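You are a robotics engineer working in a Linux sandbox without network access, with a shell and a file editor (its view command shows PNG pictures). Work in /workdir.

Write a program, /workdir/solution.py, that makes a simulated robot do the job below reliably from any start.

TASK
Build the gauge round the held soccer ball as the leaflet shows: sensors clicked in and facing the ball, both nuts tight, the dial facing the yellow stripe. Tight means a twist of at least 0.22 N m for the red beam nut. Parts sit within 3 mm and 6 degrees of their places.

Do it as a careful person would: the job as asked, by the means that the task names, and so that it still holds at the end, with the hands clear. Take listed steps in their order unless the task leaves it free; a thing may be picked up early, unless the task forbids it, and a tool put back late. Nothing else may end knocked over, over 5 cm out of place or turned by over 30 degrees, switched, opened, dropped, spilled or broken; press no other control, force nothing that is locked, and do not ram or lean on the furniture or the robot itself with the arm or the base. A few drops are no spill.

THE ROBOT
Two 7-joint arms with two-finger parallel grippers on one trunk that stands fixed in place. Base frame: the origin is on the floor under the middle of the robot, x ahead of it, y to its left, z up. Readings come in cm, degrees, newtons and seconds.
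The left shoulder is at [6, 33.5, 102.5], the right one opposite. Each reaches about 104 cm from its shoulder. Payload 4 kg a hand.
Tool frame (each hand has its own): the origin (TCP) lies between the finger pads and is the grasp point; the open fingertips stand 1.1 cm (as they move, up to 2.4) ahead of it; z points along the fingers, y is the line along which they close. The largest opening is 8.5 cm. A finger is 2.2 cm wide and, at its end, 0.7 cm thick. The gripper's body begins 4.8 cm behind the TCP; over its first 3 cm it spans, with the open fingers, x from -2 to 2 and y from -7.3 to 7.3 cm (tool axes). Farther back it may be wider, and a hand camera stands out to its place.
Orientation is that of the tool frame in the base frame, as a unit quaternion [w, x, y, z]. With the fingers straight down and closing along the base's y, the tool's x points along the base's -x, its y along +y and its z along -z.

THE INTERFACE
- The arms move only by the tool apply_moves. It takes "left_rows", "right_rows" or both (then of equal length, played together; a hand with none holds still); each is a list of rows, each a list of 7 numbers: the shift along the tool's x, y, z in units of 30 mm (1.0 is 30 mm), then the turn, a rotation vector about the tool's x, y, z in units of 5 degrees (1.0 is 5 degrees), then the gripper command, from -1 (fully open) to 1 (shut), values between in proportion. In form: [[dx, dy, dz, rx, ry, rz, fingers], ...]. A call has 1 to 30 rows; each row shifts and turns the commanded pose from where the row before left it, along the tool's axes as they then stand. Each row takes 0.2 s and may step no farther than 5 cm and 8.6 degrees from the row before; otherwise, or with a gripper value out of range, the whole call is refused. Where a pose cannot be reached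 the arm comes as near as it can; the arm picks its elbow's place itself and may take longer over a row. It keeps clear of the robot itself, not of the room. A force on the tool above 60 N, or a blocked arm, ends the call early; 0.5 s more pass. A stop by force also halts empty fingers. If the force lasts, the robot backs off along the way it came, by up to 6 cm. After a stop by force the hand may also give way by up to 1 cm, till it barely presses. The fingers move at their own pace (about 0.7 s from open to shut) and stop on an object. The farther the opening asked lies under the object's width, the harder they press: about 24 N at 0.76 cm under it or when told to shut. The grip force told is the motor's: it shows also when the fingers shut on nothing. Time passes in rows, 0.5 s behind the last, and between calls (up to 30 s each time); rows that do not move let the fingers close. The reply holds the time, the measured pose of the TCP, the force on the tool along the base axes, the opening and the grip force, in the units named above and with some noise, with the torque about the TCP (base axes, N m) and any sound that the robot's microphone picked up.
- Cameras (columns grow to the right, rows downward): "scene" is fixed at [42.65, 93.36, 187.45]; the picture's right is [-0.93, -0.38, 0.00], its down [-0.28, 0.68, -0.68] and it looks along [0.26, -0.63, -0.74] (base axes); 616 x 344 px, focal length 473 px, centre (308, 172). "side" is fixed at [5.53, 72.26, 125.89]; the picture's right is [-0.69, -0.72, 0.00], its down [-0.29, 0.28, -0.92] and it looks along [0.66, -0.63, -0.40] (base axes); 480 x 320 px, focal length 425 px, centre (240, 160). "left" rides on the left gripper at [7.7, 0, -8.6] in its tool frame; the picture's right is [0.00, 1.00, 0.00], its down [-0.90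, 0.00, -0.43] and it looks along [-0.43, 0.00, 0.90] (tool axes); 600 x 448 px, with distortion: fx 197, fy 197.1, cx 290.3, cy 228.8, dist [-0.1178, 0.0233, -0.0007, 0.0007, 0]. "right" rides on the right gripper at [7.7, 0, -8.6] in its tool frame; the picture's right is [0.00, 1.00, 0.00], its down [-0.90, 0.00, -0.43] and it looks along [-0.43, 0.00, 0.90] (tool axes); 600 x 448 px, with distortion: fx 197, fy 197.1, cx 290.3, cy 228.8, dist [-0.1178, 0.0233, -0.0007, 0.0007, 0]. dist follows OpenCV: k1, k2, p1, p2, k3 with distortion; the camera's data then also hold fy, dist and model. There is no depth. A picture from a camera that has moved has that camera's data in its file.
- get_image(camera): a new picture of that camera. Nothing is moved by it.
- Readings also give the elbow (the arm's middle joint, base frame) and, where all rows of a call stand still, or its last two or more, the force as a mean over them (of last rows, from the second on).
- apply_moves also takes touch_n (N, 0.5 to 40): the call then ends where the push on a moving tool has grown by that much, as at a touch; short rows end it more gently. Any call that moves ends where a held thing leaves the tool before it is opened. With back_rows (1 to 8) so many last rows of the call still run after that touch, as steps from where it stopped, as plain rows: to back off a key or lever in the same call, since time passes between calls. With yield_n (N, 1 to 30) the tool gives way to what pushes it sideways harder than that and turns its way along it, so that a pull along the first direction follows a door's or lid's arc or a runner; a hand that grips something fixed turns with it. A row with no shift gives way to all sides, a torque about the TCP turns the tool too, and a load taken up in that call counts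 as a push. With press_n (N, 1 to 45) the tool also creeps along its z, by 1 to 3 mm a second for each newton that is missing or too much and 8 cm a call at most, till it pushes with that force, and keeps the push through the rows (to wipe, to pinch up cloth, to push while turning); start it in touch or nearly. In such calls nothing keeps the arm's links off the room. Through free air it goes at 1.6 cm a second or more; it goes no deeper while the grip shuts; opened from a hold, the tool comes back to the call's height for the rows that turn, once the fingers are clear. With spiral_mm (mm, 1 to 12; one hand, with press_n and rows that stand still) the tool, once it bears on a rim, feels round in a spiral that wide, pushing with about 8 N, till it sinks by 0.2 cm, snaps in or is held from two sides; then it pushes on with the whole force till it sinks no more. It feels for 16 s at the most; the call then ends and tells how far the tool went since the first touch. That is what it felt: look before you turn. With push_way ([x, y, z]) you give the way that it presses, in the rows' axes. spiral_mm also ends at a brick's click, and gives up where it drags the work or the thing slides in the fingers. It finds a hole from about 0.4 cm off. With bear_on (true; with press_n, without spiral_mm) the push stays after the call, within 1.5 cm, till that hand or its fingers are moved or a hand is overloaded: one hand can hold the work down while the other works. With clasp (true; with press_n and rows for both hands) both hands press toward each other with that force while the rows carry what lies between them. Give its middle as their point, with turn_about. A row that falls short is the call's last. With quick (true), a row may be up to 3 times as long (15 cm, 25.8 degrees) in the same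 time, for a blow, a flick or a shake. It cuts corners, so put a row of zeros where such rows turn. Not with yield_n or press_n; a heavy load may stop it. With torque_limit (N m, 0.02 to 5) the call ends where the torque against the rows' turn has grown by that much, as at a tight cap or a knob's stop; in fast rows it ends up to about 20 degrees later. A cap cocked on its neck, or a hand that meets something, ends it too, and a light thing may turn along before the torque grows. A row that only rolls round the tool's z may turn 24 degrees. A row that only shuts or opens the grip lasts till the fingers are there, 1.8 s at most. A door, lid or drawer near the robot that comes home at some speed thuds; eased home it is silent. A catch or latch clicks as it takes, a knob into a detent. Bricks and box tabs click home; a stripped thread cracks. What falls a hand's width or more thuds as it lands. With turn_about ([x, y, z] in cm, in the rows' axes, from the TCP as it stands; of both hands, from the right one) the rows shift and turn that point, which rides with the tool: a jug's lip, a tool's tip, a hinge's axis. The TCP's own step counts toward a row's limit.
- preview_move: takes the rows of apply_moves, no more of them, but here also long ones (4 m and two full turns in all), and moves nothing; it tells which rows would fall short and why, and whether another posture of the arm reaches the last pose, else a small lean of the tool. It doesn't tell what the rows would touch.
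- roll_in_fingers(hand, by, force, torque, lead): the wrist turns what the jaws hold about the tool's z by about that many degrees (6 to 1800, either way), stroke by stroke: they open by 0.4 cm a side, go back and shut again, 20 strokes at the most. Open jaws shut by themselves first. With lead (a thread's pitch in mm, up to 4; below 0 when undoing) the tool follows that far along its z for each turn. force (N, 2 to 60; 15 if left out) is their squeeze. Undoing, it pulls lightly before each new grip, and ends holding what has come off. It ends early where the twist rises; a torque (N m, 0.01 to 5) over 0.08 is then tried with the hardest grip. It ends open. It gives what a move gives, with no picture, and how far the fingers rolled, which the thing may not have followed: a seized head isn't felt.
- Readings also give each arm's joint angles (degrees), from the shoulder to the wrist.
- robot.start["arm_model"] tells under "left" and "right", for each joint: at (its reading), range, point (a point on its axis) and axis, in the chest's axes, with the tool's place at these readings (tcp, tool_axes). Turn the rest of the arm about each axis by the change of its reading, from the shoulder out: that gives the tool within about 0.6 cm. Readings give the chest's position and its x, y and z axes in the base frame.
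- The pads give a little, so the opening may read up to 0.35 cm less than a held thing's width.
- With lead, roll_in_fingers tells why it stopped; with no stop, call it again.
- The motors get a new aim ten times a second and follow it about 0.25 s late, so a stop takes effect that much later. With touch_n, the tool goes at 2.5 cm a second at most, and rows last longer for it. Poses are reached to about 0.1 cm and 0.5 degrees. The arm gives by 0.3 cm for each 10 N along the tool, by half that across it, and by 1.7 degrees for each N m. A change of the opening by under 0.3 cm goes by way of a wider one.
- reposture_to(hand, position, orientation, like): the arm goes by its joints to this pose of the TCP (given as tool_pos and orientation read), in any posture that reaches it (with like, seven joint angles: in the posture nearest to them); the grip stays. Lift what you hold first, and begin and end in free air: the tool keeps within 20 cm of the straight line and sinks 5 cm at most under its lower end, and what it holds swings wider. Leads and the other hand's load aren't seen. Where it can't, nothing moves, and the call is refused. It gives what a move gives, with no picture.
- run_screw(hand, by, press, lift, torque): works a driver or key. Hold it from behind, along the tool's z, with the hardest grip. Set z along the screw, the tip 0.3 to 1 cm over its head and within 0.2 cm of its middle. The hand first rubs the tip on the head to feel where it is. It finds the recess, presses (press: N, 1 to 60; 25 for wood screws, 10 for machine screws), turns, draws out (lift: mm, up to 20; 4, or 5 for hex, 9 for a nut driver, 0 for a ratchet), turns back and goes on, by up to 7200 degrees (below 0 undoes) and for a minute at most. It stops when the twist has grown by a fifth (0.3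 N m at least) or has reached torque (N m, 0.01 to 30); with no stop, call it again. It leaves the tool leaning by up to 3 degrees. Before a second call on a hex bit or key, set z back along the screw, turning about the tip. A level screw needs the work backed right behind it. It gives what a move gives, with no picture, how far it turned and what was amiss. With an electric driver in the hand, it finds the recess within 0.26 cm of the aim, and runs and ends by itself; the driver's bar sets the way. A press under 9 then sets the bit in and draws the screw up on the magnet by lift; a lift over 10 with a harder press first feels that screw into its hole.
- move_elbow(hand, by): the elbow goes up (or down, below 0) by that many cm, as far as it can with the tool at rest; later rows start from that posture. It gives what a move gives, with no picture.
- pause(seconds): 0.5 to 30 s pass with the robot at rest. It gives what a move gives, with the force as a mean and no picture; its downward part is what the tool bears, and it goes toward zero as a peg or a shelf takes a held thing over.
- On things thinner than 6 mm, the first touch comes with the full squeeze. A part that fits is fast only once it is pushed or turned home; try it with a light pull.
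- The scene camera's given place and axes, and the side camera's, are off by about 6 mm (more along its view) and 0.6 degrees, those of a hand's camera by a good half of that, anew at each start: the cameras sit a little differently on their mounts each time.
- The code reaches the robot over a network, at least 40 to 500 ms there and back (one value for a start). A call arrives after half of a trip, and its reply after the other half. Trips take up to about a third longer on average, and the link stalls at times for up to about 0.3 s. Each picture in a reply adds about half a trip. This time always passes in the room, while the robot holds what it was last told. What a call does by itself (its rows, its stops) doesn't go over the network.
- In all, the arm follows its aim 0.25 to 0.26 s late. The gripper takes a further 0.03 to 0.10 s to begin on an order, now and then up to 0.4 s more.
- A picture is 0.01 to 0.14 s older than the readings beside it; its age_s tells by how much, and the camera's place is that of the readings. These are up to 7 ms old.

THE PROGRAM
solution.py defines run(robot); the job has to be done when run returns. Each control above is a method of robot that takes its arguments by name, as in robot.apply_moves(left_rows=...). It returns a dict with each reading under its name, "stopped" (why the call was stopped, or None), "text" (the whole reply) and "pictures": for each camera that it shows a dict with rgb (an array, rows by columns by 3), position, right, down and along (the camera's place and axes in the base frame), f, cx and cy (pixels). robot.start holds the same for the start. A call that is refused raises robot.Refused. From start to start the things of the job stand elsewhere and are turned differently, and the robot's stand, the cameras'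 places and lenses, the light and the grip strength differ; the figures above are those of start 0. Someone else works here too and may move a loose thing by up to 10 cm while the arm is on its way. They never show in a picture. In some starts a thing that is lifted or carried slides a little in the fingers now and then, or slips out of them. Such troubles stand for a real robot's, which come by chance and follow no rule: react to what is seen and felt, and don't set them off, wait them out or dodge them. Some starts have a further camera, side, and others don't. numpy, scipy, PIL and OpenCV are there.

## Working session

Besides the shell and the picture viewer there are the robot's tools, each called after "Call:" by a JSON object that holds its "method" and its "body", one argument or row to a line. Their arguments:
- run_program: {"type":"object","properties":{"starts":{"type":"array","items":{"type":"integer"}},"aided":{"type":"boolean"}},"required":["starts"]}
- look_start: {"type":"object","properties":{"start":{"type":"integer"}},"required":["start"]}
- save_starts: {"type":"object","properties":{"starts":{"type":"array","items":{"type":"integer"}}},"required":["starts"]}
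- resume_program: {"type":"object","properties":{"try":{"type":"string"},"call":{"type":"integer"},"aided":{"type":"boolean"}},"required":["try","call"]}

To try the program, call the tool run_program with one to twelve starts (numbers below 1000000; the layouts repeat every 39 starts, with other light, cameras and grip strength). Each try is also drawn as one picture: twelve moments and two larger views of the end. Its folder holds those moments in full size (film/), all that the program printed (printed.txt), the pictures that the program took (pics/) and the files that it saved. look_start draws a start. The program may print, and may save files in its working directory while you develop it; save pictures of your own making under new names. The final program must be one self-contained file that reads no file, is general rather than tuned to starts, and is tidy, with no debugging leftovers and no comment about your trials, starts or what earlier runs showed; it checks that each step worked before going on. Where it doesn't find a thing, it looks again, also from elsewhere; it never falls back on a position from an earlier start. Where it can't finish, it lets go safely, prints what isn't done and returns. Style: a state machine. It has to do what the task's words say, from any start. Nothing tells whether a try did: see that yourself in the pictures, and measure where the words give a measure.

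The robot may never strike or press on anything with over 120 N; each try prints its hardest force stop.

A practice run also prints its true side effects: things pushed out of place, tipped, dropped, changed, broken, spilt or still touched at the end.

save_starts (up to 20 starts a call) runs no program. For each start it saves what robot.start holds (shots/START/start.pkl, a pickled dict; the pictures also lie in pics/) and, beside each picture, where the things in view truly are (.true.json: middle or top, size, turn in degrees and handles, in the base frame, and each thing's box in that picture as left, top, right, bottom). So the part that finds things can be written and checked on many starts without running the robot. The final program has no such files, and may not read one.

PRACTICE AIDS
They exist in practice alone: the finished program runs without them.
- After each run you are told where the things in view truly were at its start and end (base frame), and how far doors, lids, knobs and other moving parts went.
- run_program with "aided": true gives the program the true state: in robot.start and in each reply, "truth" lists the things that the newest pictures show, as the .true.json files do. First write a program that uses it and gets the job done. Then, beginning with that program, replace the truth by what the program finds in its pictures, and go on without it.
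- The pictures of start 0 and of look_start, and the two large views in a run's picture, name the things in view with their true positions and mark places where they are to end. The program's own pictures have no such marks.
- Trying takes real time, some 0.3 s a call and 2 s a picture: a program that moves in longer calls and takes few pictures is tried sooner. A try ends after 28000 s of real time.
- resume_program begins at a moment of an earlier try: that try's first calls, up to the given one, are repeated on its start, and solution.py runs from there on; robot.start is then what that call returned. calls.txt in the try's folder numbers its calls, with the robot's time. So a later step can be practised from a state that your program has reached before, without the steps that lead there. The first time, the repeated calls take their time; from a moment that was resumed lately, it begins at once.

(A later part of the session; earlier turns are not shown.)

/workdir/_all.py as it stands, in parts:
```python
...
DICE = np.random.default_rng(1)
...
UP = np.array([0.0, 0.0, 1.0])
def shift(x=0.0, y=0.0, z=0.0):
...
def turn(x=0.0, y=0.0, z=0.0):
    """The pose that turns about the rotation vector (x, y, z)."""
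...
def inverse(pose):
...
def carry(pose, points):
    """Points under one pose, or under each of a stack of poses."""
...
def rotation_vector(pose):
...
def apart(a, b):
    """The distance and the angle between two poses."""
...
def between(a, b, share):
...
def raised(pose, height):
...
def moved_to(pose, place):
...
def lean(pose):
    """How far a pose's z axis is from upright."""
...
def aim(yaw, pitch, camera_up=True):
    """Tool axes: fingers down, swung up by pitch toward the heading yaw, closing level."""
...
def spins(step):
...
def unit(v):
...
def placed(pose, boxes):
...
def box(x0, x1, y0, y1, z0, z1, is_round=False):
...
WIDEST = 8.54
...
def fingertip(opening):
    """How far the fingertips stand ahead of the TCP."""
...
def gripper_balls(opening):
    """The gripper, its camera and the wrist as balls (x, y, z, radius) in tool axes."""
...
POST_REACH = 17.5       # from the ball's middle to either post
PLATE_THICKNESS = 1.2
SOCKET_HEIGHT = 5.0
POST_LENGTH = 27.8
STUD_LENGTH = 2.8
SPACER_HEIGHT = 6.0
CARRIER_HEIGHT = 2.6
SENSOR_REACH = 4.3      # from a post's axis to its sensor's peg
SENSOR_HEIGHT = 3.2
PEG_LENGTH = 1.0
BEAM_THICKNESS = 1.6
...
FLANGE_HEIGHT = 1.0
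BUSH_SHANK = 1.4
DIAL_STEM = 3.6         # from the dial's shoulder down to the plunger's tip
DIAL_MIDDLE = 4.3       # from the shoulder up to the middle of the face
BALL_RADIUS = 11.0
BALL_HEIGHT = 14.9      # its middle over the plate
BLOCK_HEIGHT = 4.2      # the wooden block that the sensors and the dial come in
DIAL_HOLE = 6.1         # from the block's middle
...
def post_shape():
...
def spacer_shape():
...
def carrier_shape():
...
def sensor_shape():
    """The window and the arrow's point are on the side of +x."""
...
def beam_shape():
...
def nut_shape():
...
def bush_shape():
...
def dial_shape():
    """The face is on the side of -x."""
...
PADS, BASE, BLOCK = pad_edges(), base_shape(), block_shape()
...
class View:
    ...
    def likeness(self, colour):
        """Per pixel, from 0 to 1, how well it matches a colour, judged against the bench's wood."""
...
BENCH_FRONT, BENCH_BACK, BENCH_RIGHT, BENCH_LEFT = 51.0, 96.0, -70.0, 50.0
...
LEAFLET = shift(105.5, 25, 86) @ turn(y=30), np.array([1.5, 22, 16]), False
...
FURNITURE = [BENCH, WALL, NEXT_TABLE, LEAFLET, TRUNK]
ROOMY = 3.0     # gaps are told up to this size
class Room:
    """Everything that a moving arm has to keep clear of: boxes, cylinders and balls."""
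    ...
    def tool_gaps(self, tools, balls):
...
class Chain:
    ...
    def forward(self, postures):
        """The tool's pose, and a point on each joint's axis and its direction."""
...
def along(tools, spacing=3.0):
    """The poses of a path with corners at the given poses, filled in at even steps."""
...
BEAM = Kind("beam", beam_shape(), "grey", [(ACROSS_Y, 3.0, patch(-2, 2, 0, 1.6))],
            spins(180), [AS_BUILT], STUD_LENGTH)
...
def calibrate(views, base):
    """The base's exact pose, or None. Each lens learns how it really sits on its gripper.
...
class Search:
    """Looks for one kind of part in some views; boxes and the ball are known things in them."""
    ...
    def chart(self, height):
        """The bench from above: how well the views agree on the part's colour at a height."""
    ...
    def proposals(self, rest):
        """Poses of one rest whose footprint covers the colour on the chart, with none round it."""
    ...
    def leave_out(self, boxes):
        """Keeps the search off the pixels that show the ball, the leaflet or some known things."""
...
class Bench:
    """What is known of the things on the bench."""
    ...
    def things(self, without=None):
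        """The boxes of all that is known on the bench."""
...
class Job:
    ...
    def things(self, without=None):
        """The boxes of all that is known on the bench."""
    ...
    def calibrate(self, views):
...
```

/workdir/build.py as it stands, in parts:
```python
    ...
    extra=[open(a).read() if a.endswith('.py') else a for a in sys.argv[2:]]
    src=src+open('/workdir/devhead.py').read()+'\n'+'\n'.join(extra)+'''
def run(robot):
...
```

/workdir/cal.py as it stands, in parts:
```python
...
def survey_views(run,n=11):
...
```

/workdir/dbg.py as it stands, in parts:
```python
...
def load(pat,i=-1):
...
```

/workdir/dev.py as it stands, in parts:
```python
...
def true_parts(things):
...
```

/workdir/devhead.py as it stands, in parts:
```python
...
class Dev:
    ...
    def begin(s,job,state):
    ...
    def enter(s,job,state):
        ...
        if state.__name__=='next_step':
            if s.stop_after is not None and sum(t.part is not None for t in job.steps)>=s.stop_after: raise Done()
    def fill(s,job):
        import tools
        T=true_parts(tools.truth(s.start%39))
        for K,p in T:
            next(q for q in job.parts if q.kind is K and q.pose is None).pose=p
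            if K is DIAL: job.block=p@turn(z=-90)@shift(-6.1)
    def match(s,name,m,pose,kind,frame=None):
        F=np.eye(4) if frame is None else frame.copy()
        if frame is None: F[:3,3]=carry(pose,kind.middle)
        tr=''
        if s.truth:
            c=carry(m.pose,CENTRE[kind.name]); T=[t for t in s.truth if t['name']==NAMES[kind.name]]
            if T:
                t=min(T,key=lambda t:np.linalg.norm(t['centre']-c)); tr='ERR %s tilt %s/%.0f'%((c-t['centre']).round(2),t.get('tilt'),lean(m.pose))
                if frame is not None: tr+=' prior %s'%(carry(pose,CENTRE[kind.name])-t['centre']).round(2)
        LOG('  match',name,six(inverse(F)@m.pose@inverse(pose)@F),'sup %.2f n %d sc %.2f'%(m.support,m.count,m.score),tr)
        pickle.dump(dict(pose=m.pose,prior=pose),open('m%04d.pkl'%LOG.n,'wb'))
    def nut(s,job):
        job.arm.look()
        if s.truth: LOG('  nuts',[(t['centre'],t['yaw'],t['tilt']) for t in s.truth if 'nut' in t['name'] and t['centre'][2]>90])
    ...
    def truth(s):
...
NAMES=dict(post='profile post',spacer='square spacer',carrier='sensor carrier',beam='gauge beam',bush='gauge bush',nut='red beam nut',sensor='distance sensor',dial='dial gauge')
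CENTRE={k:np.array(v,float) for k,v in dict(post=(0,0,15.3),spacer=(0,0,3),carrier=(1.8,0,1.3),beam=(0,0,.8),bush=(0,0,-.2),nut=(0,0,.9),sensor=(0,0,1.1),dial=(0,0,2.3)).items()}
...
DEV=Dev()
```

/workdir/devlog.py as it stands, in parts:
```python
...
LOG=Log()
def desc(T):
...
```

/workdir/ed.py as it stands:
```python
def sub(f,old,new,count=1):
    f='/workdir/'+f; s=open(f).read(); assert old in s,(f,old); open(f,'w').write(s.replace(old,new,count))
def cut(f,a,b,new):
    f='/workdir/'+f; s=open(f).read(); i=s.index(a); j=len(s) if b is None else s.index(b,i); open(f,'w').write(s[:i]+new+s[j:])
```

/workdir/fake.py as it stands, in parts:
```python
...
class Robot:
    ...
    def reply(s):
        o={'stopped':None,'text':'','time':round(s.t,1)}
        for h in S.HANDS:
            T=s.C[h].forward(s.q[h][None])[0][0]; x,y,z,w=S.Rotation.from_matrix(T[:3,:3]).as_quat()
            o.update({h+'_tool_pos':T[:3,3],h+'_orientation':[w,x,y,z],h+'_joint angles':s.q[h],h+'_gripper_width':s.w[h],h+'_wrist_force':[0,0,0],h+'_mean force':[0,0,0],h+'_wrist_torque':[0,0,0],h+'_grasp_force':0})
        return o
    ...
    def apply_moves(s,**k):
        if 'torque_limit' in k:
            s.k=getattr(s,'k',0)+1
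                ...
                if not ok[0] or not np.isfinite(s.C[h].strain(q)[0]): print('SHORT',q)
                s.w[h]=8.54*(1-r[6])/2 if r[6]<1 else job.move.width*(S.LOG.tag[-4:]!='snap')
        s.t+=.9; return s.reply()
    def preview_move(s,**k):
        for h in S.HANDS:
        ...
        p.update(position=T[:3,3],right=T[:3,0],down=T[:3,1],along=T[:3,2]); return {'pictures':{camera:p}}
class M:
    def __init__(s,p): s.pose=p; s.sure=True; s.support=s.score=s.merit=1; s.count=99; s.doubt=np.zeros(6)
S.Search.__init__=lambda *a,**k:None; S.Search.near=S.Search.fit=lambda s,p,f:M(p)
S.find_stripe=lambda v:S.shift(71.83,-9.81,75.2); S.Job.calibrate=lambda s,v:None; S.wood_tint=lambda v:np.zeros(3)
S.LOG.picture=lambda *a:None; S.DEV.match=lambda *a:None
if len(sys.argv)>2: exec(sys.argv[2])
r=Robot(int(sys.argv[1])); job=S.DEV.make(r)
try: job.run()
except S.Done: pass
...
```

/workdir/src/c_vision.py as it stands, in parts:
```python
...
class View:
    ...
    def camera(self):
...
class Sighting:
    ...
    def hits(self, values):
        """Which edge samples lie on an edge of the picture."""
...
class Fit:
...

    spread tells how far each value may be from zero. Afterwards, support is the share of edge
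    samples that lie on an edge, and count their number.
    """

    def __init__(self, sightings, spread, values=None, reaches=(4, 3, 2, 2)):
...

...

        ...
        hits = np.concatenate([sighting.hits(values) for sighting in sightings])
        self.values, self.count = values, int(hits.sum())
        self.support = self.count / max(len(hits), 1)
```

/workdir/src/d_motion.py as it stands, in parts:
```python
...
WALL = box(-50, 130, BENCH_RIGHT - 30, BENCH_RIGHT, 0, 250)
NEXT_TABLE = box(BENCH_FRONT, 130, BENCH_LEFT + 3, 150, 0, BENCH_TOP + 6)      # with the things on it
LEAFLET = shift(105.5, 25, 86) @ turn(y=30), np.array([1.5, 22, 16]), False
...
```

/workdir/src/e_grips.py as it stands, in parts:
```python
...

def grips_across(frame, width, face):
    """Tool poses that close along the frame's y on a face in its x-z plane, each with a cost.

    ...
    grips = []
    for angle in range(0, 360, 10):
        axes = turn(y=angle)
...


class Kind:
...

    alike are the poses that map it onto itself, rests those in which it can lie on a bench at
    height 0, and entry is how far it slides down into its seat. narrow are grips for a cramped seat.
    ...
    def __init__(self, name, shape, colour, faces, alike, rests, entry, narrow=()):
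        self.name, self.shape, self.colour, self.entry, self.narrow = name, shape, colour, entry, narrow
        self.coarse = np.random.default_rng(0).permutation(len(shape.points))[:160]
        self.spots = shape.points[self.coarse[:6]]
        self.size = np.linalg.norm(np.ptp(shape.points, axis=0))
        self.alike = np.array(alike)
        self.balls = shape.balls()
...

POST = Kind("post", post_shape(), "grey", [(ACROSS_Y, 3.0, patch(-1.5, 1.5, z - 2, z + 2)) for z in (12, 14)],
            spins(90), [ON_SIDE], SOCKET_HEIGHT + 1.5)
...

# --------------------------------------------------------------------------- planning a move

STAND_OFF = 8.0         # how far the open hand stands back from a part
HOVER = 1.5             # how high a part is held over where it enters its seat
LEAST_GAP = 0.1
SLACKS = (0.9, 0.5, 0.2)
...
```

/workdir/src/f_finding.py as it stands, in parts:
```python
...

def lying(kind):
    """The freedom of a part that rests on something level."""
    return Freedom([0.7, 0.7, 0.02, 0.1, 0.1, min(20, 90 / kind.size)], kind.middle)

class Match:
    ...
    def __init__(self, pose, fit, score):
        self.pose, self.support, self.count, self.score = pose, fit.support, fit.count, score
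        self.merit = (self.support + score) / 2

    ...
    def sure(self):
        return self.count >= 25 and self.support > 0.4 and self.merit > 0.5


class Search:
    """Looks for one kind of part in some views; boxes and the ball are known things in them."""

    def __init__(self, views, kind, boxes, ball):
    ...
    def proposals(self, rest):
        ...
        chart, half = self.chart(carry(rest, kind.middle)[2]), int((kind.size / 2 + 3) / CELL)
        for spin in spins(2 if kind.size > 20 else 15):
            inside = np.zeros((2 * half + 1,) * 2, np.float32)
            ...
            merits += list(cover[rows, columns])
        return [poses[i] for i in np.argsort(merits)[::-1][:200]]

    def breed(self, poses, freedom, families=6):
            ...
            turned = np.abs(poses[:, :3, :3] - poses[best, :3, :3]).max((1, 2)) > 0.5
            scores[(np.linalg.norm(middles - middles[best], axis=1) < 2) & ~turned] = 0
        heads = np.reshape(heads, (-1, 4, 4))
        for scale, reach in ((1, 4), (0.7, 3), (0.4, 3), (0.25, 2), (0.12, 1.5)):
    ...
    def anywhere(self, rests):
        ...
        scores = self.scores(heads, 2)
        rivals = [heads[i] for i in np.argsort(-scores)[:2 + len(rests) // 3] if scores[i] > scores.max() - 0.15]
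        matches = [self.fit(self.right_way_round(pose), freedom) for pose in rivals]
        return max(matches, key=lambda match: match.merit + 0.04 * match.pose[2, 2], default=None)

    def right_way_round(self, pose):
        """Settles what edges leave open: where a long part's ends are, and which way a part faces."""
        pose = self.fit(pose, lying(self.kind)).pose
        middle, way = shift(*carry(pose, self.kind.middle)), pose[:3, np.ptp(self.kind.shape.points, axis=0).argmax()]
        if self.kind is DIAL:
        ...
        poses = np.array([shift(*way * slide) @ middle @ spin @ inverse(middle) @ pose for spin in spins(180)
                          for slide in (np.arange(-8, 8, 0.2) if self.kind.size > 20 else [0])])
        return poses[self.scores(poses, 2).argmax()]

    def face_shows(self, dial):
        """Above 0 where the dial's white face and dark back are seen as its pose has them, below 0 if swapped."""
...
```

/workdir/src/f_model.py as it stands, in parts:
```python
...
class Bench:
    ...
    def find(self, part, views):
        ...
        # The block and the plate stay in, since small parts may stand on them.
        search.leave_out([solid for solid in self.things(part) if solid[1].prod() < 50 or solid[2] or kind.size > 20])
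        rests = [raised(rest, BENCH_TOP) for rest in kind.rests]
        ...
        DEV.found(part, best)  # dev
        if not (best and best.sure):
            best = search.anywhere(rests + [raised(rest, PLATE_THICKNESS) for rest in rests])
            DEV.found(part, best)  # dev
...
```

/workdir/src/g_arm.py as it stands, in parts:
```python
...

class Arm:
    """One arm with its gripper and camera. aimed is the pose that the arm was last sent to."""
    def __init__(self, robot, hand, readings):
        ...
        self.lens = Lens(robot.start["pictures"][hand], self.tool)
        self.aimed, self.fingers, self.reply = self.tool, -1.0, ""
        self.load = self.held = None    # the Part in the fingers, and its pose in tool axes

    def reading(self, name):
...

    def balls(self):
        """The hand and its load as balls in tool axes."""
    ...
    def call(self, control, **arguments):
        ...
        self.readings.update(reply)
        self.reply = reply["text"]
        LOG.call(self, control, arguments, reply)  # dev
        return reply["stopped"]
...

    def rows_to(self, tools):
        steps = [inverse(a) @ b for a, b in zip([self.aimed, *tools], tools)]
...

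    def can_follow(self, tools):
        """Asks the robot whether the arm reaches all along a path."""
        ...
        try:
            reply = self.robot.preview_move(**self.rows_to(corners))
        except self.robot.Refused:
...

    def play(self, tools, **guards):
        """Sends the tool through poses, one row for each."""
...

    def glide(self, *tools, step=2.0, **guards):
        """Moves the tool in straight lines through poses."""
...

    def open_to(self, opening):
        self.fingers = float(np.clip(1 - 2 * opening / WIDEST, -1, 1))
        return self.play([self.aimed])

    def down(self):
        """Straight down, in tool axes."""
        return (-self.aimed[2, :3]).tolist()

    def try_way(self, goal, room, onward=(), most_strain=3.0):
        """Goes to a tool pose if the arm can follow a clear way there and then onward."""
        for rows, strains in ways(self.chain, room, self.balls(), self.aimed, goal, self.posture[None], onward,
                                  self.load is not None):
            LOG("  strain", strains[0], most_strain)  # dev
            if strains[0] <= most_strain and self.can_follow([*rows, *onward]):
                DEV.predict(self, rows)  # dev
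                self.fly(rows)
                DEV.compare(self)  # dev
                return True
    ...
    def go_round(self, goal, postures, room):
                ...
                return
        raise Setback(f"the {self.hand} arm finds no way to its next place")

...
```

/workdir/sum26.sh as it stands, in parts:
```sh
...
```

```bash
cd /workdir; cat > e1.py <<'E'
from ed import *
sub('src/f_finding.py','''            scores[(np.linalg.norm(middles - middles[best], axis=1) < 2) & ~turned] = 0
''','''            away = np.abs((middles - middles[best]) @ poses[best, :3, :3])
            scores[(away < np.maximum(self.kind.extent / 2, 1.5)).all(1) & (~turned | (self.kind.size > 20))] = 0
''')
sub('src/f_finding.py','np.ptp(self.kind.shape.points, axis=0).argmax()','self.kind.extent.argmax()')
sub('src/e_grips.py','''        self.size = np.linalg.norm(np.ptp(shape.points, axis=0))
''','''        self.extent = np.ptp(shape.points, axis=0)
        self.size = np.linalg.norm(self.extent)
        self.long = self.size > 20
''')
sub('src/f_finding.py','(self.kind.size > 20))]','self.kind.long)]')
sub('src/f_finding.py','if self.kind.size > 20 else','if self.kind.long else')
sub('src/f_finding.py','2 if kind.size > 20 else','2 if kind.long else')
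sub('src/f_model.py','or kind.size > 20]','or kind.long]')
sub('src/f_finding.py','[:2 + len(rests) // 3] if scores[i] > scores.max() - 0.15]','[:3 + len(rests) // 3] if scores[i] > scores.max() - 0.2]')
sub('src/f_finding.py','''        return [poses[i] for i in np.argsort(merits)[::-1][:200]]''','''        return [poses[i] for i in np.argsort(merits)[::-1][:300]]''')
E
PYTHONPATH=. python3 e1.py
export OPENBLAS_NUM_THREADS=1; (timeout 570 python3 t26.py 0 9 > f0.txt 2>&1 &  timeout 570 python3 t26.py 9 18 > f1.txt 2>&1; wait); sh sum26.sh
```

```text
017_start4 t 3 40 beam 0 ['dial 0.23/0 s0.77 c0.49']
017_start5 t 3 40 beam 0 ['dial 0.21/1 s0.84 c0.58']
017_start6 t 3 42 beam 0 ['!!post 0.74/0 s0.74 c0.77', 'dial 0.20/0 s0.80 c0.48']
017_start7 t 3 52 !!beam ['017_start7 t 3 52 !!beam 12.44/2 s0.40 c0.79', '!!beam 12.34/2 s0.62 c0.82', '!!post 11.07/178 s0.32 c0.55', '!!post 11.11/178 s0.32 c0.54', 'NOT FOUND post', 'dial 0.22/1 s0.83 c0.50']
017_start8 t 2 35 beam 0 ['dial 0.19/1 s0.82 c0.51']
017_start9 t 3 40 beam 0 ['!!post 0.63/0 s0.69 c0.72', 'dial 0.20/0 s0.80 c0.52']
018_start10 t 3 41 beam  ['dial 0.12/0 s0.86 c0.46']
018_start11 t 3 41 beam  ['dial 0.22/0 s0.70 c0.53']
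018_start12 t 3 45 beam  ['dial 0.21/2 s0.70 c0.55']
018_start13 t 3 52 !!bea ['018_start13 t 3 52 !!beam 13.90/23 s0.41 c0.59', '!!beam 13.74/22 s0.54 c0.69', '!!post 17.82/158 s0.36 c0.67', '!!post 17.20/161 s0.32 c0.53', 'NOT FOUND post', 'dial 0.04/0 s0.72 c0.44']
018_start14 t 3 42 beam  ['dial 0.12/0 s0.75 c0.40']
018_start15 t 3 42 beam  ['dial 0.11/1 s0.75 c0.53']
018_start16 t 3 39 !!bea ['018_start16 t 3 39 !!beam 17.67/1 s0.62 c0.56', 'dial 0.35/4 s0.59 c0.56']
018_start17 t 3 37 beam  ['dial 0.09/0 s0.75 c0.57']
018_start18 t 3 40 beam  ['dial 0.15/1 s0.79 c0.49']
018_start19 t 3 41 beam  ['dial 0.20/0 s0.81 c0.59']
018_start20 t 3 43 beam  ['dial 0.17/2 s0.61 c0.53']
018_start21 t 4 44 beam  ['dial 0.09/2 s0.62 c0.54']
spacer 36 [  0.81   0.75 672.  ] [  0.97   0.86 900.  ]
dial 18 [  0.59   0.4  139.  ] [  0.86   0.59 192.  ]
carrier 36 [  0.79   0.75 735.  ] [   0.93    0.8  1055.  ]
sensor 36 [  0.81   0.67 358.  ] [  0.96   0.83 675.  ]
nut 36 [  0.82   0.76 310.  ] [  0.92   0.84 384.  ]
beam 15 [   0.84    0.66 1353.  ] [   0.98    0.89 1670.  ]
post 32 [  0.57   0.7  721.  ] [   0.8    0.8 1118. ]
bush 18 [  0.74   0.7  325.  ] [  0.92   0.76 578.  ]
```

```bash
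cd /workdir; cat > t25.py <<'E'
from t24 import *
import dev; dev.LOG=lambda *a:None
ims=[]
for run in ('017_start7','018_start13','018_start16'):
    V,L=survey_views(run); V=V['left']+V['right']; s=int(run.split('start')[1]); T=true_parts(truth(s)); P=[p for k,p in T if k is BEAM][0]
    B=Bench([]); B.base=calibrate(V,TRUE)
    S=Search(V,BEAM,B.things(),B.ball); S.leave_out(B.things())
    rest=raised(BEAM.rests[0],74)
    c=S.chart(carry(rest,BEAM.middle)[2]); ims.append(cv2.resize((255*c.clip(0,1)).astype(np.uint8)[::-1,::-1],None,fx=4,fy=4,interpolation=0)[:,:600])
    pr=np.array(S.proposals(rest)); d=np.array([apart(P,p)[0] for p in pr]); i=np.flatnonzero(d<3)
    print(P[:3,3],len(pr),i,S.scores(pr,4)[i],S.scores(pr,4).max(),S.scores(P[None],4),S.scores(P[None],2))
    v=V[0];ims.append((255*v.likeness(BEAM.colour).clip(0,1)*(.3+.7*S.shown[0])).astype(np.uint8)); ims.append(v.smooth.astype(np.uint8))
sheet([np.dstack([i]*3) if i.ndim==2 else i for i in ims],3,'o.png',scale=.75)
E
python3 t25.py
```

```text
[77.4 36.4 74. ] 300 [] [] 0.6961691718516966 [0.301] [0.316]
[77.8 36.6 74. ] 300 [] [] 0.5804804644010364 [0.6] [0.446]
[77.3 36.7 74. ] 300 [192 193 220 221 244 245 255 256 272 273 277 279 280 281 296 297] [0.    0.736 0.757 0.535 0.74  0.776 0.62  0.711 0.741 0.    0.768 0.756 0.468 0.624 0.474 0.758] 0.8050377450737298 [0.756] [0.508]
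```

View /workdir/o.png

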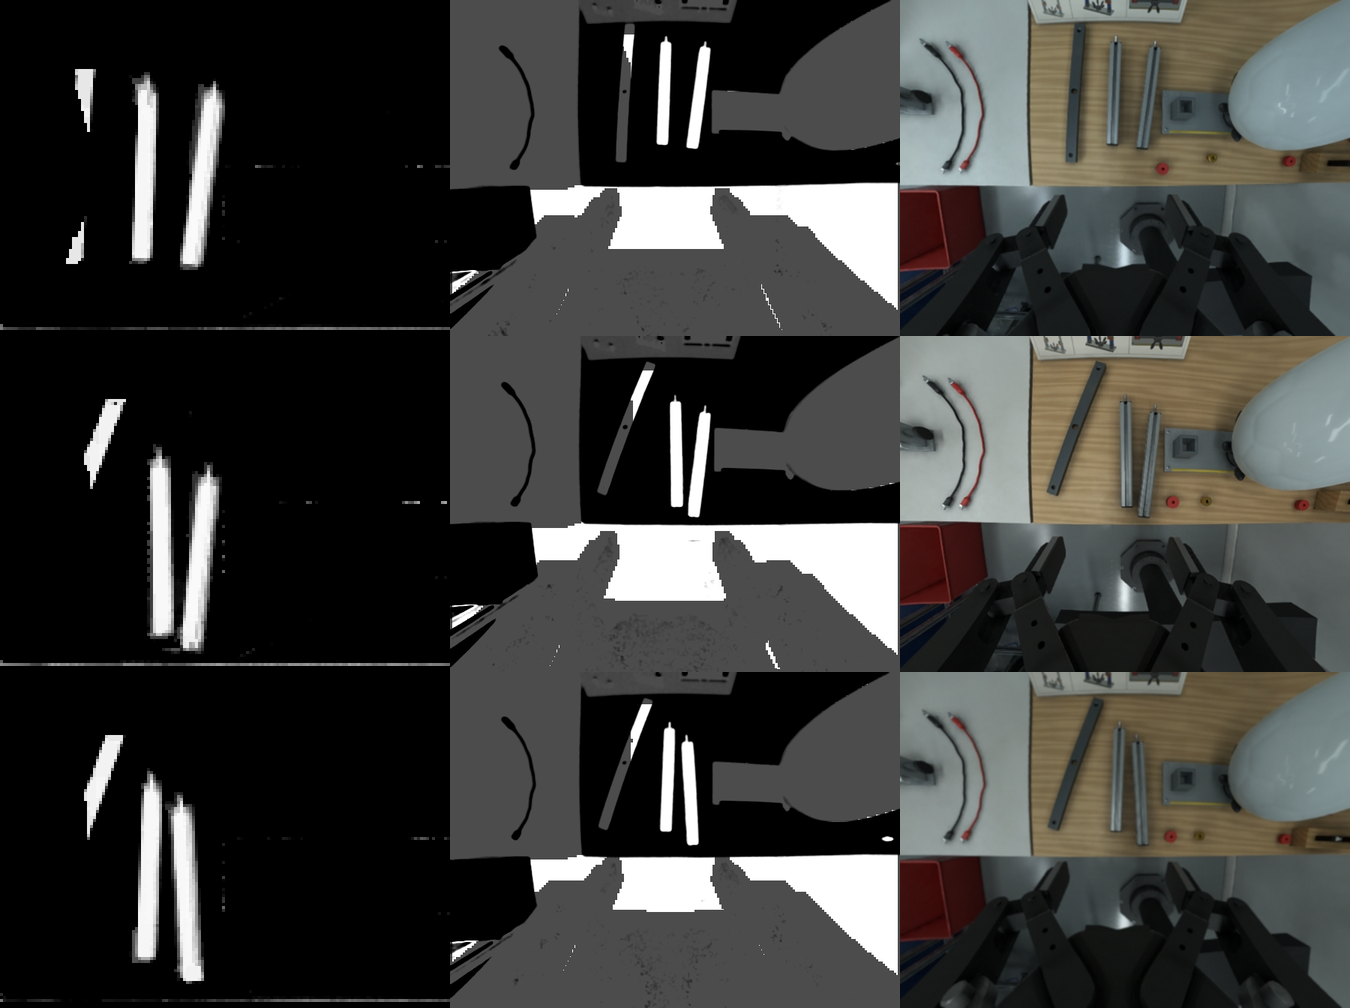

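```bash
cd /workdir; cat > e1.py <<'E'
from ed import *
sub('src/d_motion.py','BENCH_LEFT + 3, 150, 0, BENCH_TOP + 6)','BENCH_LEFT + 3, 150, BENCH_TOP, BENCH_TOP + 6)')
sub('src/f_model.py','''        if not (best and best.sure):
            best = search''','''        if not (best and best.sure):
            best = search''')
E
PYTHONPATH=. python3 e1.py
export OPENBLAS_NUM_THREADS=1; (timeout 570 python3 t26.py 0 9 > f0.txt 2>&1 &  timeout 570 python3 t26.py 9 18 > f1.txt 2>&1; wait); sh sum26.sh
```

```text
017_start4 t 2 37 beam 0 ['dial 0.23/0 s0.77 c0.49']
017_start5 t 3 43 beam 0 ['dial 0.21/1 s0.84 c0.58']
017_start6 t 4 45 beam 0 ['!!post 0.84/1 s0.75 c0.77', 'dial 0.21/0 s0.78 c0.49']
017_start7 t 3 49 beam 0 ['dial 0.22/2 s0.83 c0.51']
017_start8 t 3 46 beam 0 ['dial 0.18/1 s0.86 c0.52']
017_start9 t 3 46 beam 0 ['!!post 0.62/0 s0.68 c0.73', 'dial 0.17/0 s0.75 c0.53']
018_start10 t 3 46 beam  ['dial 0.14/1 s0.84 c0.47']
018_start11 t 3 45 beam  ['dial 0.21/0 s0.68 c0.52']
018_start12 t 3 45 beam  ['dial 0.22/2 s0.71 c0.55']
018_start13 t 2 37 beam  ['dial 0.06/0 s0.74 c0.47']
018_start14 t 3 45 beam  ['dial 0.12/0 s0.75 c0.40']
018_start15 t 3 47 beam  ['dial 0.11/1 s0.83 c0.53']
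018_start16 t 3 49 beam  ['dial 0.18/0 s0.61 c0.49']
018_start17 t 3 46 beam  ['dial 0.10/0 s0.76 c0.53']
018_start18 t 3 46 beam  ['dial 0.16/1 s0.86 c0.49']
018_start19 t 3 46 beam  ['dial 0.20/0 s0.78 c0.60']
018_start20 t 3 43 beam  ['dial 0.14/0 s0.72 c0.43']
018_start21 t 3 46 beam  ['dial 0.09/3 s0.63 c0.56']
spacer 36 [  0.81   0.75 672.  ] [  0.97   0.86 902.  ]
dial 18 [  0.61   0.4  140.  ] [  0.86   0.6  202.  ]
carrier 36 [  0.79   0.75 726.  ] [   0.93    0.8  1050.  ]
beam 18 [   0.84    0.64 1353.  ] [   0.98    0.76 1669.  ]
nut 36 [  0.82   0.76 315.  ] [  0.92   0.82 382.  ]
bush 18 [  0.75   0.69 327.  ] [  0.93   0.75 582.  ]
post 34 [  0.55   0.68 709.  ] [   0.8     0.75 1105.  ]
sensor 36 [  0.81   0.67 357.  ] [  0.96   0.82 670.  ]
```

```bash
cd /workdir; ls runs/017_start6 | grep -v "^[pm][0-9]\|^st_\|^view"; cat runs/017_start6/printed.txt | head; grep -n "tighten" runs/017_start6/log.txt; python3 lg.py 017_start6 186 212 | cut -c1-200; tail -3 runs/017_start6/calls.txt | cut -c1-300
```

```text
cal.pkl
calls.txt
film
film.png
log.txt
pics
printed.txt
solution.py
bush: the fingers did not close on it
307:tighten 14.39 twist -0.02
463:tighten 29.82 twist -0.01
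465:tighten 60.04 twist 0.04
467:tighten 89.89 twist 0.17
479:tighten 23.73 twist -0.20
 #186 t463.7 r apply15 p[ 70.81 -27.43 108.05] F[-0.1 0.6 0.2] T[-0.03 -0.03 -0.02] w5.23/0.1
 #187 t465.9 r apply1 p[ 70.93 -27.59 108.15] F[1.76 -1.4 0.51] T[-0.15 -0.13 -0.05] w3.38/20.1
 #188 t469.1 r apply14 {torque_limit: 0.15} p[ 70.81 -26.85 108.07] F[0.8 1.5 0.6] T[-0.01 0.02 -0.07] w3.35/19.5 row 11: the torque grew by the amount asked
stroke 19 76.90 twist -0.09
 #189 t470.3 r apply1 p[ 70.81 -26.93 108.08] F[0.15 0.58 -0.47] T[0.02 0.0 0.04] w5.19/0.1
 #190 t474.2 r apply15 p[ 71.66 -27.6 108.34] F[0.1 -0.4 0.3] T[-0.02 -0.02 -0.04] w5.19/0.1
 nuts [([71.8 -27.3 105.5] -145.0 0)]
 #192 t476.2 r apply1 p[ 71.67 -27.55 108.35] F[-0.27 0.84 0.02] T[0.02 0.04 -0.05] w3.36/35.0
 #193 t481.9 r apply20 {torque_limit: 0.38} p[ 71.56 -27.48 108.37] F[-1.1 1.0 -0.2] T[0.04 -0.03 -0.02] w3.32/34.9 row 11: the torque grew by the amount asked
tighten 14.39 twist -0.02
 #194 t483.4 r apply3 p[ 71.55 -27.48 108.37] F[-0.16 0.77 0.07] T[-0.02 -0.03 -0.01] w3.32/34.7
 #195 t484.6 r apply1 p[ 71.55 -27.49 108.38] F[-0.25 0.08 -0.06] T[0.0 -0.03 -0.03] w5.24/0.1
 #196 t488.5 r apply15 p[ 71.64 -27.5 108.32] F[0.0 -1.2 0.2] T[0.01 0.01 -0.02] w5.24/0.1
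 #197 t489.5 r apply1 p[ 71.64 -27.49 108.34] F[-0.05 0.14 -0.33] T[0.02 0.02 -0.02] w5.24/0.1
 #198 t491.2 r apply4 p[ 69.66 -29.47 115.73] F[0.5 0.2 -0.9] T[-0.01 0.03 0.0] w5.24/0.0
 match inspect [ 0.03 0. -0.11][ 0. -0. 0.] sup 1.00 n 40 sc 0.68 ERR [ 0.04 -0.08 0.1 ] tilt 0/0
plan True 0 left 5.95 0.27 p[60.4 13.4 77.2] yaw23 pitch30 camup 5.20 -> p[ 71.5 7.4 108. ] yaw30 pitch30 camup 5.20
 #201 t501.8 r apply9 p[ 41.85 -41.82 108.03] F[-0.7 0.1 0.4] T[-0.01 -0.03 -0.01] w5.24/0.1
 #202 t503.0 l apply1 p[ 42.08 38.04 108.1 ] F[-0.12 -0.17 0.0] T[0.01 0.01 0.01] w5.15/0.1
 #204 t515.2 l apply12 p[56.51 11.78 84.04] F[-0.6 -0.5 -0.2] T[-0.01 -0.04 0.03] w5.15/0.1
 match approach [ 0.1 -0.07 -0. ][ 0. -0. 3.8] sup 1.00 n 52 sc 0.78 ERR [ 0.1 -0.07 -0. ] tilt 0/0
 #206 t520.2 l apply5 {touch_n: 6} p[60.27 13.2 77.1 ] F[0.3 0.0 0.4] T[0.0 0.01 0.02] w5.15/0.3
 match between [-0.02 -0. 0. ][ 0. -0. 6.6] sup 0.90 n 94 sc 0.83 ERR [ 0.07 -0.06 -0. ] tilt 0/0
 #208 t522.4 l apply1 p[60.25 13.2 77.11] F[0.05 -0.1 0.05] T[-0.04 0.02 -0.01] w3.28/34.4
 #209 t527.1 l apply19 p[ 71.34 7.41 110.6 ] F[0.1 -0.6 0.7] T[-0.01 -0.02 0.01] w3.28/35.0
 match hold [-0.02 -0.01 0. ][ 0. -0.4 0. ] sup 0.96 n 44 sc 0.71 ERR [ 0.13 -0.1 0.08] tilt 0/1 prior [ 0.16 -0.09 0.1 ]
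 #211 t529.0 l apply2 p[ 71.29 7.31 110.57] F[0.1 0.6 -0.6] T[0.04 0.05 -0.03] w3.28/34.8
 #212 t531.2 l apply4 {touch_n: 5} p[ 71.34 7.48 108.46] F[0.1 0.2 -0.3] T[0.0 -0.02 0.03] w3.28/35.0 row 4: TOUCH
height 0.54
326 838.3 s apply_moves
327 838.6 s get_image
328 840.7 s apply_moves
```

```bash
cd /workdir; python3 lg.py 017_start6 296 324 | cut -c1-200
```

```text
 #296 t748.4 l apply1 p[ 70.27 7.14 108.12] F[3.92 -8.18 1.09] T[-0.26 -0.14 -0.18] w3.35/16.4
 #297 t752.5 l apply14 {torque_limit: 0.15} p[ 70.98 9.08 108.13] F[2.2 -1.1 0.7] T[-0.07 0.07 0.0] w3.28/16.1 row 14: the torque grew by the amount asked
stroke 18 101.16 twist -0.02
 #298 t753.7 l apply1 p[ 70.89 9.02 108.14] F[0.63 -0.32 0.07] T[-0.01 -0.02 -0.01] w5.18/0.1
 #299 t757.6 l apply15 p[ 71.29 7.34 108.29] F[-0.1 0.2 0.9] T[0.01 -0.06 -0.01] w5.18/0.0
 nuts [([71.8 7.7 105.5] 3.0 0) ([71.8 -27.3 105.5] -160.0 0)]
 #301 t760.1 l apply1 p[ 71.32 7.41 108.28] F[0.06 -0.05 -0.02] T[-0.04 -0.04 -0.02] w3.4/34.3
 #302 t765.6 l apply20 {torque_limit: 0.38} p[ 71.31 7.58 108.26] F[-0.6 0.0 -1.9] T[0.01 0.0 -0.01] w3.4/34.6
tighten 29.82 twist -0.01
 #303 t770.5 l apply20 {torque_limit: 0.38} p[ 71.34 7.84 108.28] F[-0.6 0.7 -0.8] T[0.03 0.0 0.04] w3.4/34.6
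tighten 60.04 twist 0.04
 #304 t776.5 l apply20 {torque_limit: 0.38} p[ 71.52 8.01 108.31] F[-0.3 2.5 -1.2] T[0.14 -0.03 0.18] w3.34/34.0
tighten 89.89 twist 0.17
 #305 t778.5 l apply1 p[ 71.46 7.89 108.29] F[0.05 0.44 -0.61] T[-0.04 0.0 -0.02] w5.19/0.1
 #306 t783.1 l apply15 p[ 71.32 7.46 108.31] F[0.1 0.7 -0.4] T[0.0 0.02 0.0] w5.19/0.0
 #307 t785.0 l apply1 p[ 71.28 7.41 108.34] F[1.01 -0.9 1.21] T[0.03 -0.04 0.01] w3.35/16.3
 #308 t786.5 l apply14 {torque_limit: 0.15} p[ 71.35 7.53 108.25] F[-0.6 -0.8 0.5] T[-0.08 0.0 -0.18] w3.26/15.2 row 4: the torque grew by the amount asked
stroke 19 13.67 twist -0.18
 #309 t788.7 l apply1 p[ 71.27 7.49 108.26] F[0.04 -0.11 0.15] T[0.0 0.01 -0.02] w5.23/0.1
 #310 t792.6 l apply15 p[ 71.43 7.31 108.18] F[-0.6 0.3 0.7] T[0.04 0.0 0.01] w5.23/0.0
 nuts [([71.7 7.6 105.5] -90.0 0) ([71.7 -27.3 105.5] -160.0 0)]
 #312 t794.5 l apply1 p[ 71.43 7.39 108.26] F[0.09 0.94 0.42] T[0.05 0.02 0.02] w3.35/34.7
 #313 t800.6 l apply20 {torque_limit: 0.38} p[ 71.38 7.55 108.26] F[0.7 1.8 -0.9] T[0.08 -0.05 -0.19] w3.28/35.0 row 18: the torque grew by the amount asked
tighten 23.73 twist -0.20
 #314 t802.0 l apply3 p[ 71.37 7.55 108.26] F[-0.4 0.43 -0.03] T[0.0 -0.04 -0.06] w3.28/34.6
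 #315 t803.3 l apply1 p[ 71.37 7.55 108.27] F[0.02 0.12 0.17] T[0.03 0.0 -0.01] w5.23/0.1
 #316 t807.2 l apply15 p[ 71.51 7.4 108.21] F[0.6 -0.8 -0.6] T[0.01 -0.02 0.01] w5.23/0.0
 #317 t808.2 l apply1 p[ 71.51 7.42 108.19] F[0.17 -0.13 -0.13] T[0.01 0.03 0.0] w5.23/0.0
 #318 t809.8 l apply4 p[ 68.07 5.44 115.07] F[0.3 0.3 -0.3] T[0.03 -0.01 0.03] w5.23/0.1
 match inspect [ 0.12 -0.06 -0.11][-0.9 0.2 -0.9] sup 0.83 n 40 sc 0.79 ERR [ 0.13 -0.05 0.1 ] tilt 0/1
plan True 0 right 5.55 0.00 p[53.8 -9.7 77.5] yaw-40 pitch80 camup 4.40 -> p[ 70.7 -8.7 106.9] yaw-45 pitch80 camup 4.40
 #321 t818.4 l apply12 p[ 41.78 37.72 108.06] F[0.3 -0.1 -0.1] T[-0.03 -0.01 0.01] w5.23/0.0
 #322 t819.6 r apply1 p[ 41.94 -41.81 108.07] F[0.06 0.0 0.11] T[-0.01 0.01 0.0] w4.44/0.2
 #324 t832.9 r apply14 p[47.91 -4.82 78.57] F[0.6 0.2 1.0] T[0.02 0.04 -0.03] w4.44/0.0
```

```bash
cd /workdir; cat > e1.py <<'E'
from ed import *
# ---- kinds
sub('src/e_grips.py','def grips_across(frame, width, face):','def grips_across(frame, width, face, step=10):')
sub('src/e_grips.py','for angle in range(0, 360, 10):','for angle in range(0, 360, step):')
cut('src/e_grips.py','    alike are the poses that map','        self.coarse =','''    alike are the poses that map it onto itself, and rests those in which it can lie on a bench at
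    height 0. On its way down into its seat it is first held at the height hover, can bear on a
    rim at the height rim, and is in once it is under the height home. narrow are grips for a
    cramped seat.
    """

    def __init__(self, name, shape, colour, faces, alike, rests, hover, rim, home=0.35, narrow=()):
        self.name, self.shape, self.colour, self.narrow = name, shape, colour, narrow
        self.hover, self.rim, self.home = hover, rim, home
''')
cut('src/e_grips.py','POST = Kind(','\n\n# --------------------------------------------------------------------------- planning a move','''SPACER_RIM = POST_LENGTH - SOCKET_HEIGHT
CARRIER_RIM = SPACER_RIM - SPACER_HEIGHT

POST = Kind("post", post_shape(), "grey", [(ACROSS_Y, 3.0, patch(-1.5, 1.5, z - 2, z + 2)) for z in (12, 14)],
            spins(90), [ON_SIDE], SOCKET_HEIGHT + 3, SOCKET_HEIGHT, 1.0)
SPACER = Kind("spacer", spacer_shape(), "blue", [(ACROSS_Y, 4.0, patch(-2, 2, 0, 6))],
              spins(90), [AS_BUILT, ON_SIDE], SPACER_RIM + STUD_LENGTH + 1.3, SPACER_RIM)
CARRIER = Kind("carrier", carrier_shape(), "orange",
               [(ACROSS_Y, 4.4, patch(-2.2, 2.2, 0, 2.6)), (shift(z=1.3) @ ON_SIDE, 2.6, patch(1.6, 4.4, -1.4, 1.4), 30)],
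               [AS_BUILT], [AS_BUILT, ON_BACK, ON_HEAD, ON_SIDE, ON_SIDE @ ON_HEAD],
               CARRIER_RIM + STUD_LENGTH + 1.3, CARRIER_RIM)
SENSOR = Kind("sensor", sensor_shape(), "black",
              [(ACROSS_X, 2.4, patch(-0.9, 0.9, 0, 3.2)), (ACROSS_Y, 1.8, patch(-1.2, 1.2, 0, 3.2))],
              [AS_BUILT], [ON_SIDE, ON_SIDE @ turn(z=180), ON_HEAD, ON_BACK, ON_FRONT],
              PEG_LENGTH + 0.45, PEG_LENGTH, 0.8, CORNER_GRIPS)
BEAM = Kind("beam", beam_shape(), "grey", [(ACROSS_Y, 3.0, patch(-2, 2, 0, 1.6), 5)],
            spins(180), [AS_BUILT, ON_SIDE], STUD_LENGTH + 1.0, STUD_LENGTH, 0.5)
NUT = Kind("nut", nut_shape(), "red", [(ACROSS_Y, 3.4, patch(-0.5, 0.5, 0, 1.8))],
           spins(15), [AS_BUILT, ON_SIDE], STUD_LENGTH - BEAM_THICKNESS + 1.5, STUD_LENGTH - BEAM_THICKNESS, 0.97)
BUSH = Kind("bush", bush_shape(), "yellow", [(ACROSS_Y, 2.6, patch(-0.5, 0.5, -0.3, 0.7))],
            spins(15), [AS_BUILT, ON_HEAD, turn(x=70)], BUSH_SHANK + 1.5, BUSH_SHANK, 0.8)
DIAL = Kind("dial", dial_shape(), "black or white",
            [(ACROSS_Y, 5.6, patch(-1, 1, DIAL_MIDDLE - 0.6, DIAL_MIDDLE + 0.6)),
             (ACROSS_X, 2.0, patch(-1.8, 1.8, DIAL_MIDDLE - 1.8, DIAL_MIDDLE + 1.8))],
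            [AS_BUILT], [ON_BACK, ON_FRONT], DIAL_STEM + 1.5, DIAL_STEM)
''')
sub('src/e_grips.py','HOVER = 1.5             # how high a part is held over where it enters its seat\n','')
# ---- finding
sub('src/f_finding.py','''def lying(kind):
    """The freedom of a part that rests on something level."""
    return Freedom([0.7, 0.7, 0.02, 0.1, 0.1, min(20, 90 / kind.size)], kind.middle)''','''def lying(kind, pose=None):
    """The freedom of a part that rests on something level. An upright round part keeps its turn."""
    keeps_turn = pose is not None and len(kind.alike) > 4 and abs(pose[2, 2]) > 0.95
    return Freedom([0.7, 0.7, 0.02, 0.1, 0.1, 0.01 if keeps_turn else min(20, 90 / kind.size)], kind.middle)


def propped(kind, pose, scale=1.0):
    """The freedom of a part that may also lean, or lie higher or lower."""
    lean_by = min(8, 40 / kind.size)
    return Freedom(np.array([0.4, 0.4, 0.4, lean_by, lean_by, lying(kind, pose).spread[5] / 2]) * scale, kind.middle)''')
sub('src/c_vision.py','''        self.values, self.count = values, int(hits.sum())
        self.support = self.count / max(len(hits), 1)''','''        self.values, self.count, self.samples = values, int(hits.sum()), len(hits)
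        self.support = self.count / max(self.samples, 1)''')
sub('src/c_vision.py','''Afterwards, support is the share of edge
    samples that lie on an edge, and count their number.''','''Afterwards, count is how many of the edge
    samples in sight lie on an edge, and support is their share.''')
sub('src/f_finding.py','''        self.pose, self.support, self.count, self.score = pose, fit.support, fit.count, score
''','''        self.pose, self.score = pose, score
        self.support, self.count, self.samples = fit.support, fit.count, fit.samples
''')
sub('src/f_finding.py','''        return self.count >= 25 and self.support > 0.4 and self.merit > 0.5
''','''        return self.count >= 25 and self.support > 0.4 and self.merit > 0.5

    @property
    def refuted(self):
        return self.samples >= 40 and self.merit < 0.28
''')
sub('src/f_finding.py','''        matches = [self.fit(self.right_way_round(pose), freedom) for pose in rivals]
''','''        matches = [self.fit(pose, freedom) for rival in rivals for pose in self.variants(rival)]
''')
cut('src/f_finding.py','    def right_way_round(','    def face_shows','''    def variants(self, pose):
        """Settles what a fit leaves open: which way a part faces, and where a long part's ends may be."""
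        pose = self.fit(pose, lying(self.kind)).pose
        if self.kind is DIAL:
            return [pose if self.face_shows(pose) >= 0 else pose @ turn(z=180)]
        middle, way = shift(*carry(pose, self.kind.middle)), pose[:3, self.kind.extent.argmax()]
        poses = np.array([shift(*way * slide) @ middle @ spin @ inverse(middle) @ pose for spin in spins(180)
                          for slide in (np.arange(-8, 8, 0.2) if self.kind.long else [0])])
        pose = poses[self.scores(poses, 2).argmax()]
        return [shift(*way * slide) @ pose for slide in ((-0.6, 0, 0.6) if self.kind.long else [0])]

''')
# ---- arm
sub('src/g_arm.py','''        self.aimed, self.fingers, self.reply = self.tool, -1.0, ""
        self.load = self.held = None    # the Part in the fingers, and its pose in tool axes
''','''        self.aimed, self.asked_opening = self.tool, WIDEST
        self.load = self.held = self.width = None   # the Part in the fingers, its pose in tool axes, its width there
        self.heard_snap = False
''')
sub('src/g_arm.py','''        self.reply = reply["text"]
''','''        self.heard_snap |= "snap" in reply["text"] or "click" in reply["text"]
''')
sub('src/g_arm.py','''    def balls(self):''','''    def grips(self, width):
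        """Whether the fingers stand as far apart as they do on a part of this width."""
        return abs(self.opening - width + 0.1) < 0.35

    def twist(self, axis):
        """The torque on the tool about an upright axis through a point, in N m."""
        lever = (self.tool[:3, 3] - axis) / 100
        return (self.reading("wrist_torque") + np.cross(lever, self.reading("wrist_force")))[2]

    def balls(self):''')
cut('src/g_arm.py','    def rows_to(','    def can_follow','''    def rows_to(self, tools, openings):
        steps = [inverse(a) @ b for a, b in zip([self.aimed, *tools], tools)]
        return {f"{self.hand}_rows": [[*(step[:3, 3] / 3).tolist(), *(rotation_vector(step) / 5).tolist(),
                                       float(np.clip(1 - 2 * opening / WIDEST, -1, 1))]
                                      for step, opening in zip(steps, openings)]}

''')
sub('src/g_arm.py','self.rows_to(corners))','self.rows_to(corners, [self.asked_opening] * len(corners)))')
cut('src/g_arm.py','    def play(','    def glide(','''    def play(self, tools, openings=None, **guards):
        """Sends the tool through poses, one row for each; tells why it stopped, or None."""
        openings = openings or [self.asked_opening] * len(tools)
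        for first in range(0, len(tools), 30):
            path, self.asked_opening = tools[first:first + 30], openings[-1]
            stopped = self.call("apply_moves", **self.rows_to(path, openings[first:]), **guards)
            self.aimed = self.tool if stopped or "press_n" in guards else path[-1]
            if stopped:
                return stopped
        return None

''')
cut('src/g_arm.py','    def open_to(','    def try_way','''    def open_to(self, opening):
        return self.play([self.aimed], [opening])

    def pressing(self, force):
        """The arguments for a call that presses straight down."""
        return {"press_n": force, "push_way": (-self.aimed[2, :3]).tolist()}

    def back_out(self, room):
        """Draws the empty hand out of a tight place, straight along the clearest way."""
        self.aimed, balls = self.tool, self.balls()
        if room.tool_gaps(self.aimed[None], balls)[0] < ROOMY:
            back = -self.aimed[:3, 2]
            paths = [np.array([shift(*unit(way) * distance) @ self.aimed for distance in (1, 2.5, 4, 6, STAND_OFF)])
                     for way in (back, back + UP, UP, back - [2, 0, 0])]
            self.glide(max(paths, key=lambda path: np.minimum(room.tool_gaps(path, balls), 0.5).sum())[-1], touch_n=10)

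''')
E
PYTHONPATH=. python3 e1.py
cat > src/f_model.py <<'E'


# --------------------------------------------------------------------------- what is where

BLOCK_TOP = BENCH_TOP + BLOCK_HEIGHT
SEARCH_ORDER = (BEAM, POST, SPACER, CARRIER, NUT, BUSH, DIAL, SENSOR)      # what is found masks later searches


class Part:
    """One of the gauge's parts; its pose is None while it is held or not known."""

    def __init__(self, kind):
        self.kind, self.pose, self.last_seen = kind, None, None
        self.level = True       # whether it rests flat on something level
        self.fast = False       # whether it has clicked in or been tightened
        self.built = False
        self.views = []         # those that show it where it now is

    @property
    def middle(self):
        return carry(self.pose, self.kind.middle)

    def freedom(self, pose):
        return lying(self.kind, pose) if self.level else propped(self.kind, pose, 0.5)

    def forget(self, place=None):
        self.last_seen = self.middle if place is None else place
        self.pose, self.views = None, []


class Bench:
    """What is known of the things on the bench."""

    def __init__(self, kinds):
        self.parts = [Part(kind) for kind in sorted(kinds, key=SEARCH_ORDER.index)]
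        self.base = self.block = None

    @property
    def ball(self):
        return carry(self.base, BALL_HEIGHT * UP)

    def things(self, without=None):
        """The boxes of all that is known on the bench."""
        boxes = placed(self.base, BASE.boxes) + ([] if self.block is None else placed(self.block, BLOCK.boxes))
        for part in self.parts:
            if part.pose is not None and part is not without:
                boxes += placed(part.pose, part.kind.shape.boxes)
        return boxes

    def room(self, without=None, balls=()):
        """What there is to keep clear of; the middle of the bench while the ball is not found."""
        if self.base is None:
            return Room(FURNITURE + [box(BENCH_FRONT + 8, BENCH_BACK, -30, 10, BENCH_TOP, BENCH_TOP + 28)], balls)
        return Room(FURNITURE + self.things(without), [[*self.ball, BALL_RADIUS], *balls])

    def search(self, views, part):
        return Search(views, part.kind, self.things(part), self.ball)

    def find(self, part, views):
        """Looks for a part in some views: first as it is delivered, then however it may have come to lie."""
        kind, search = part.kind, self.search(views, part)
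        # The block and the plate stay in, since small parts may stand on them.
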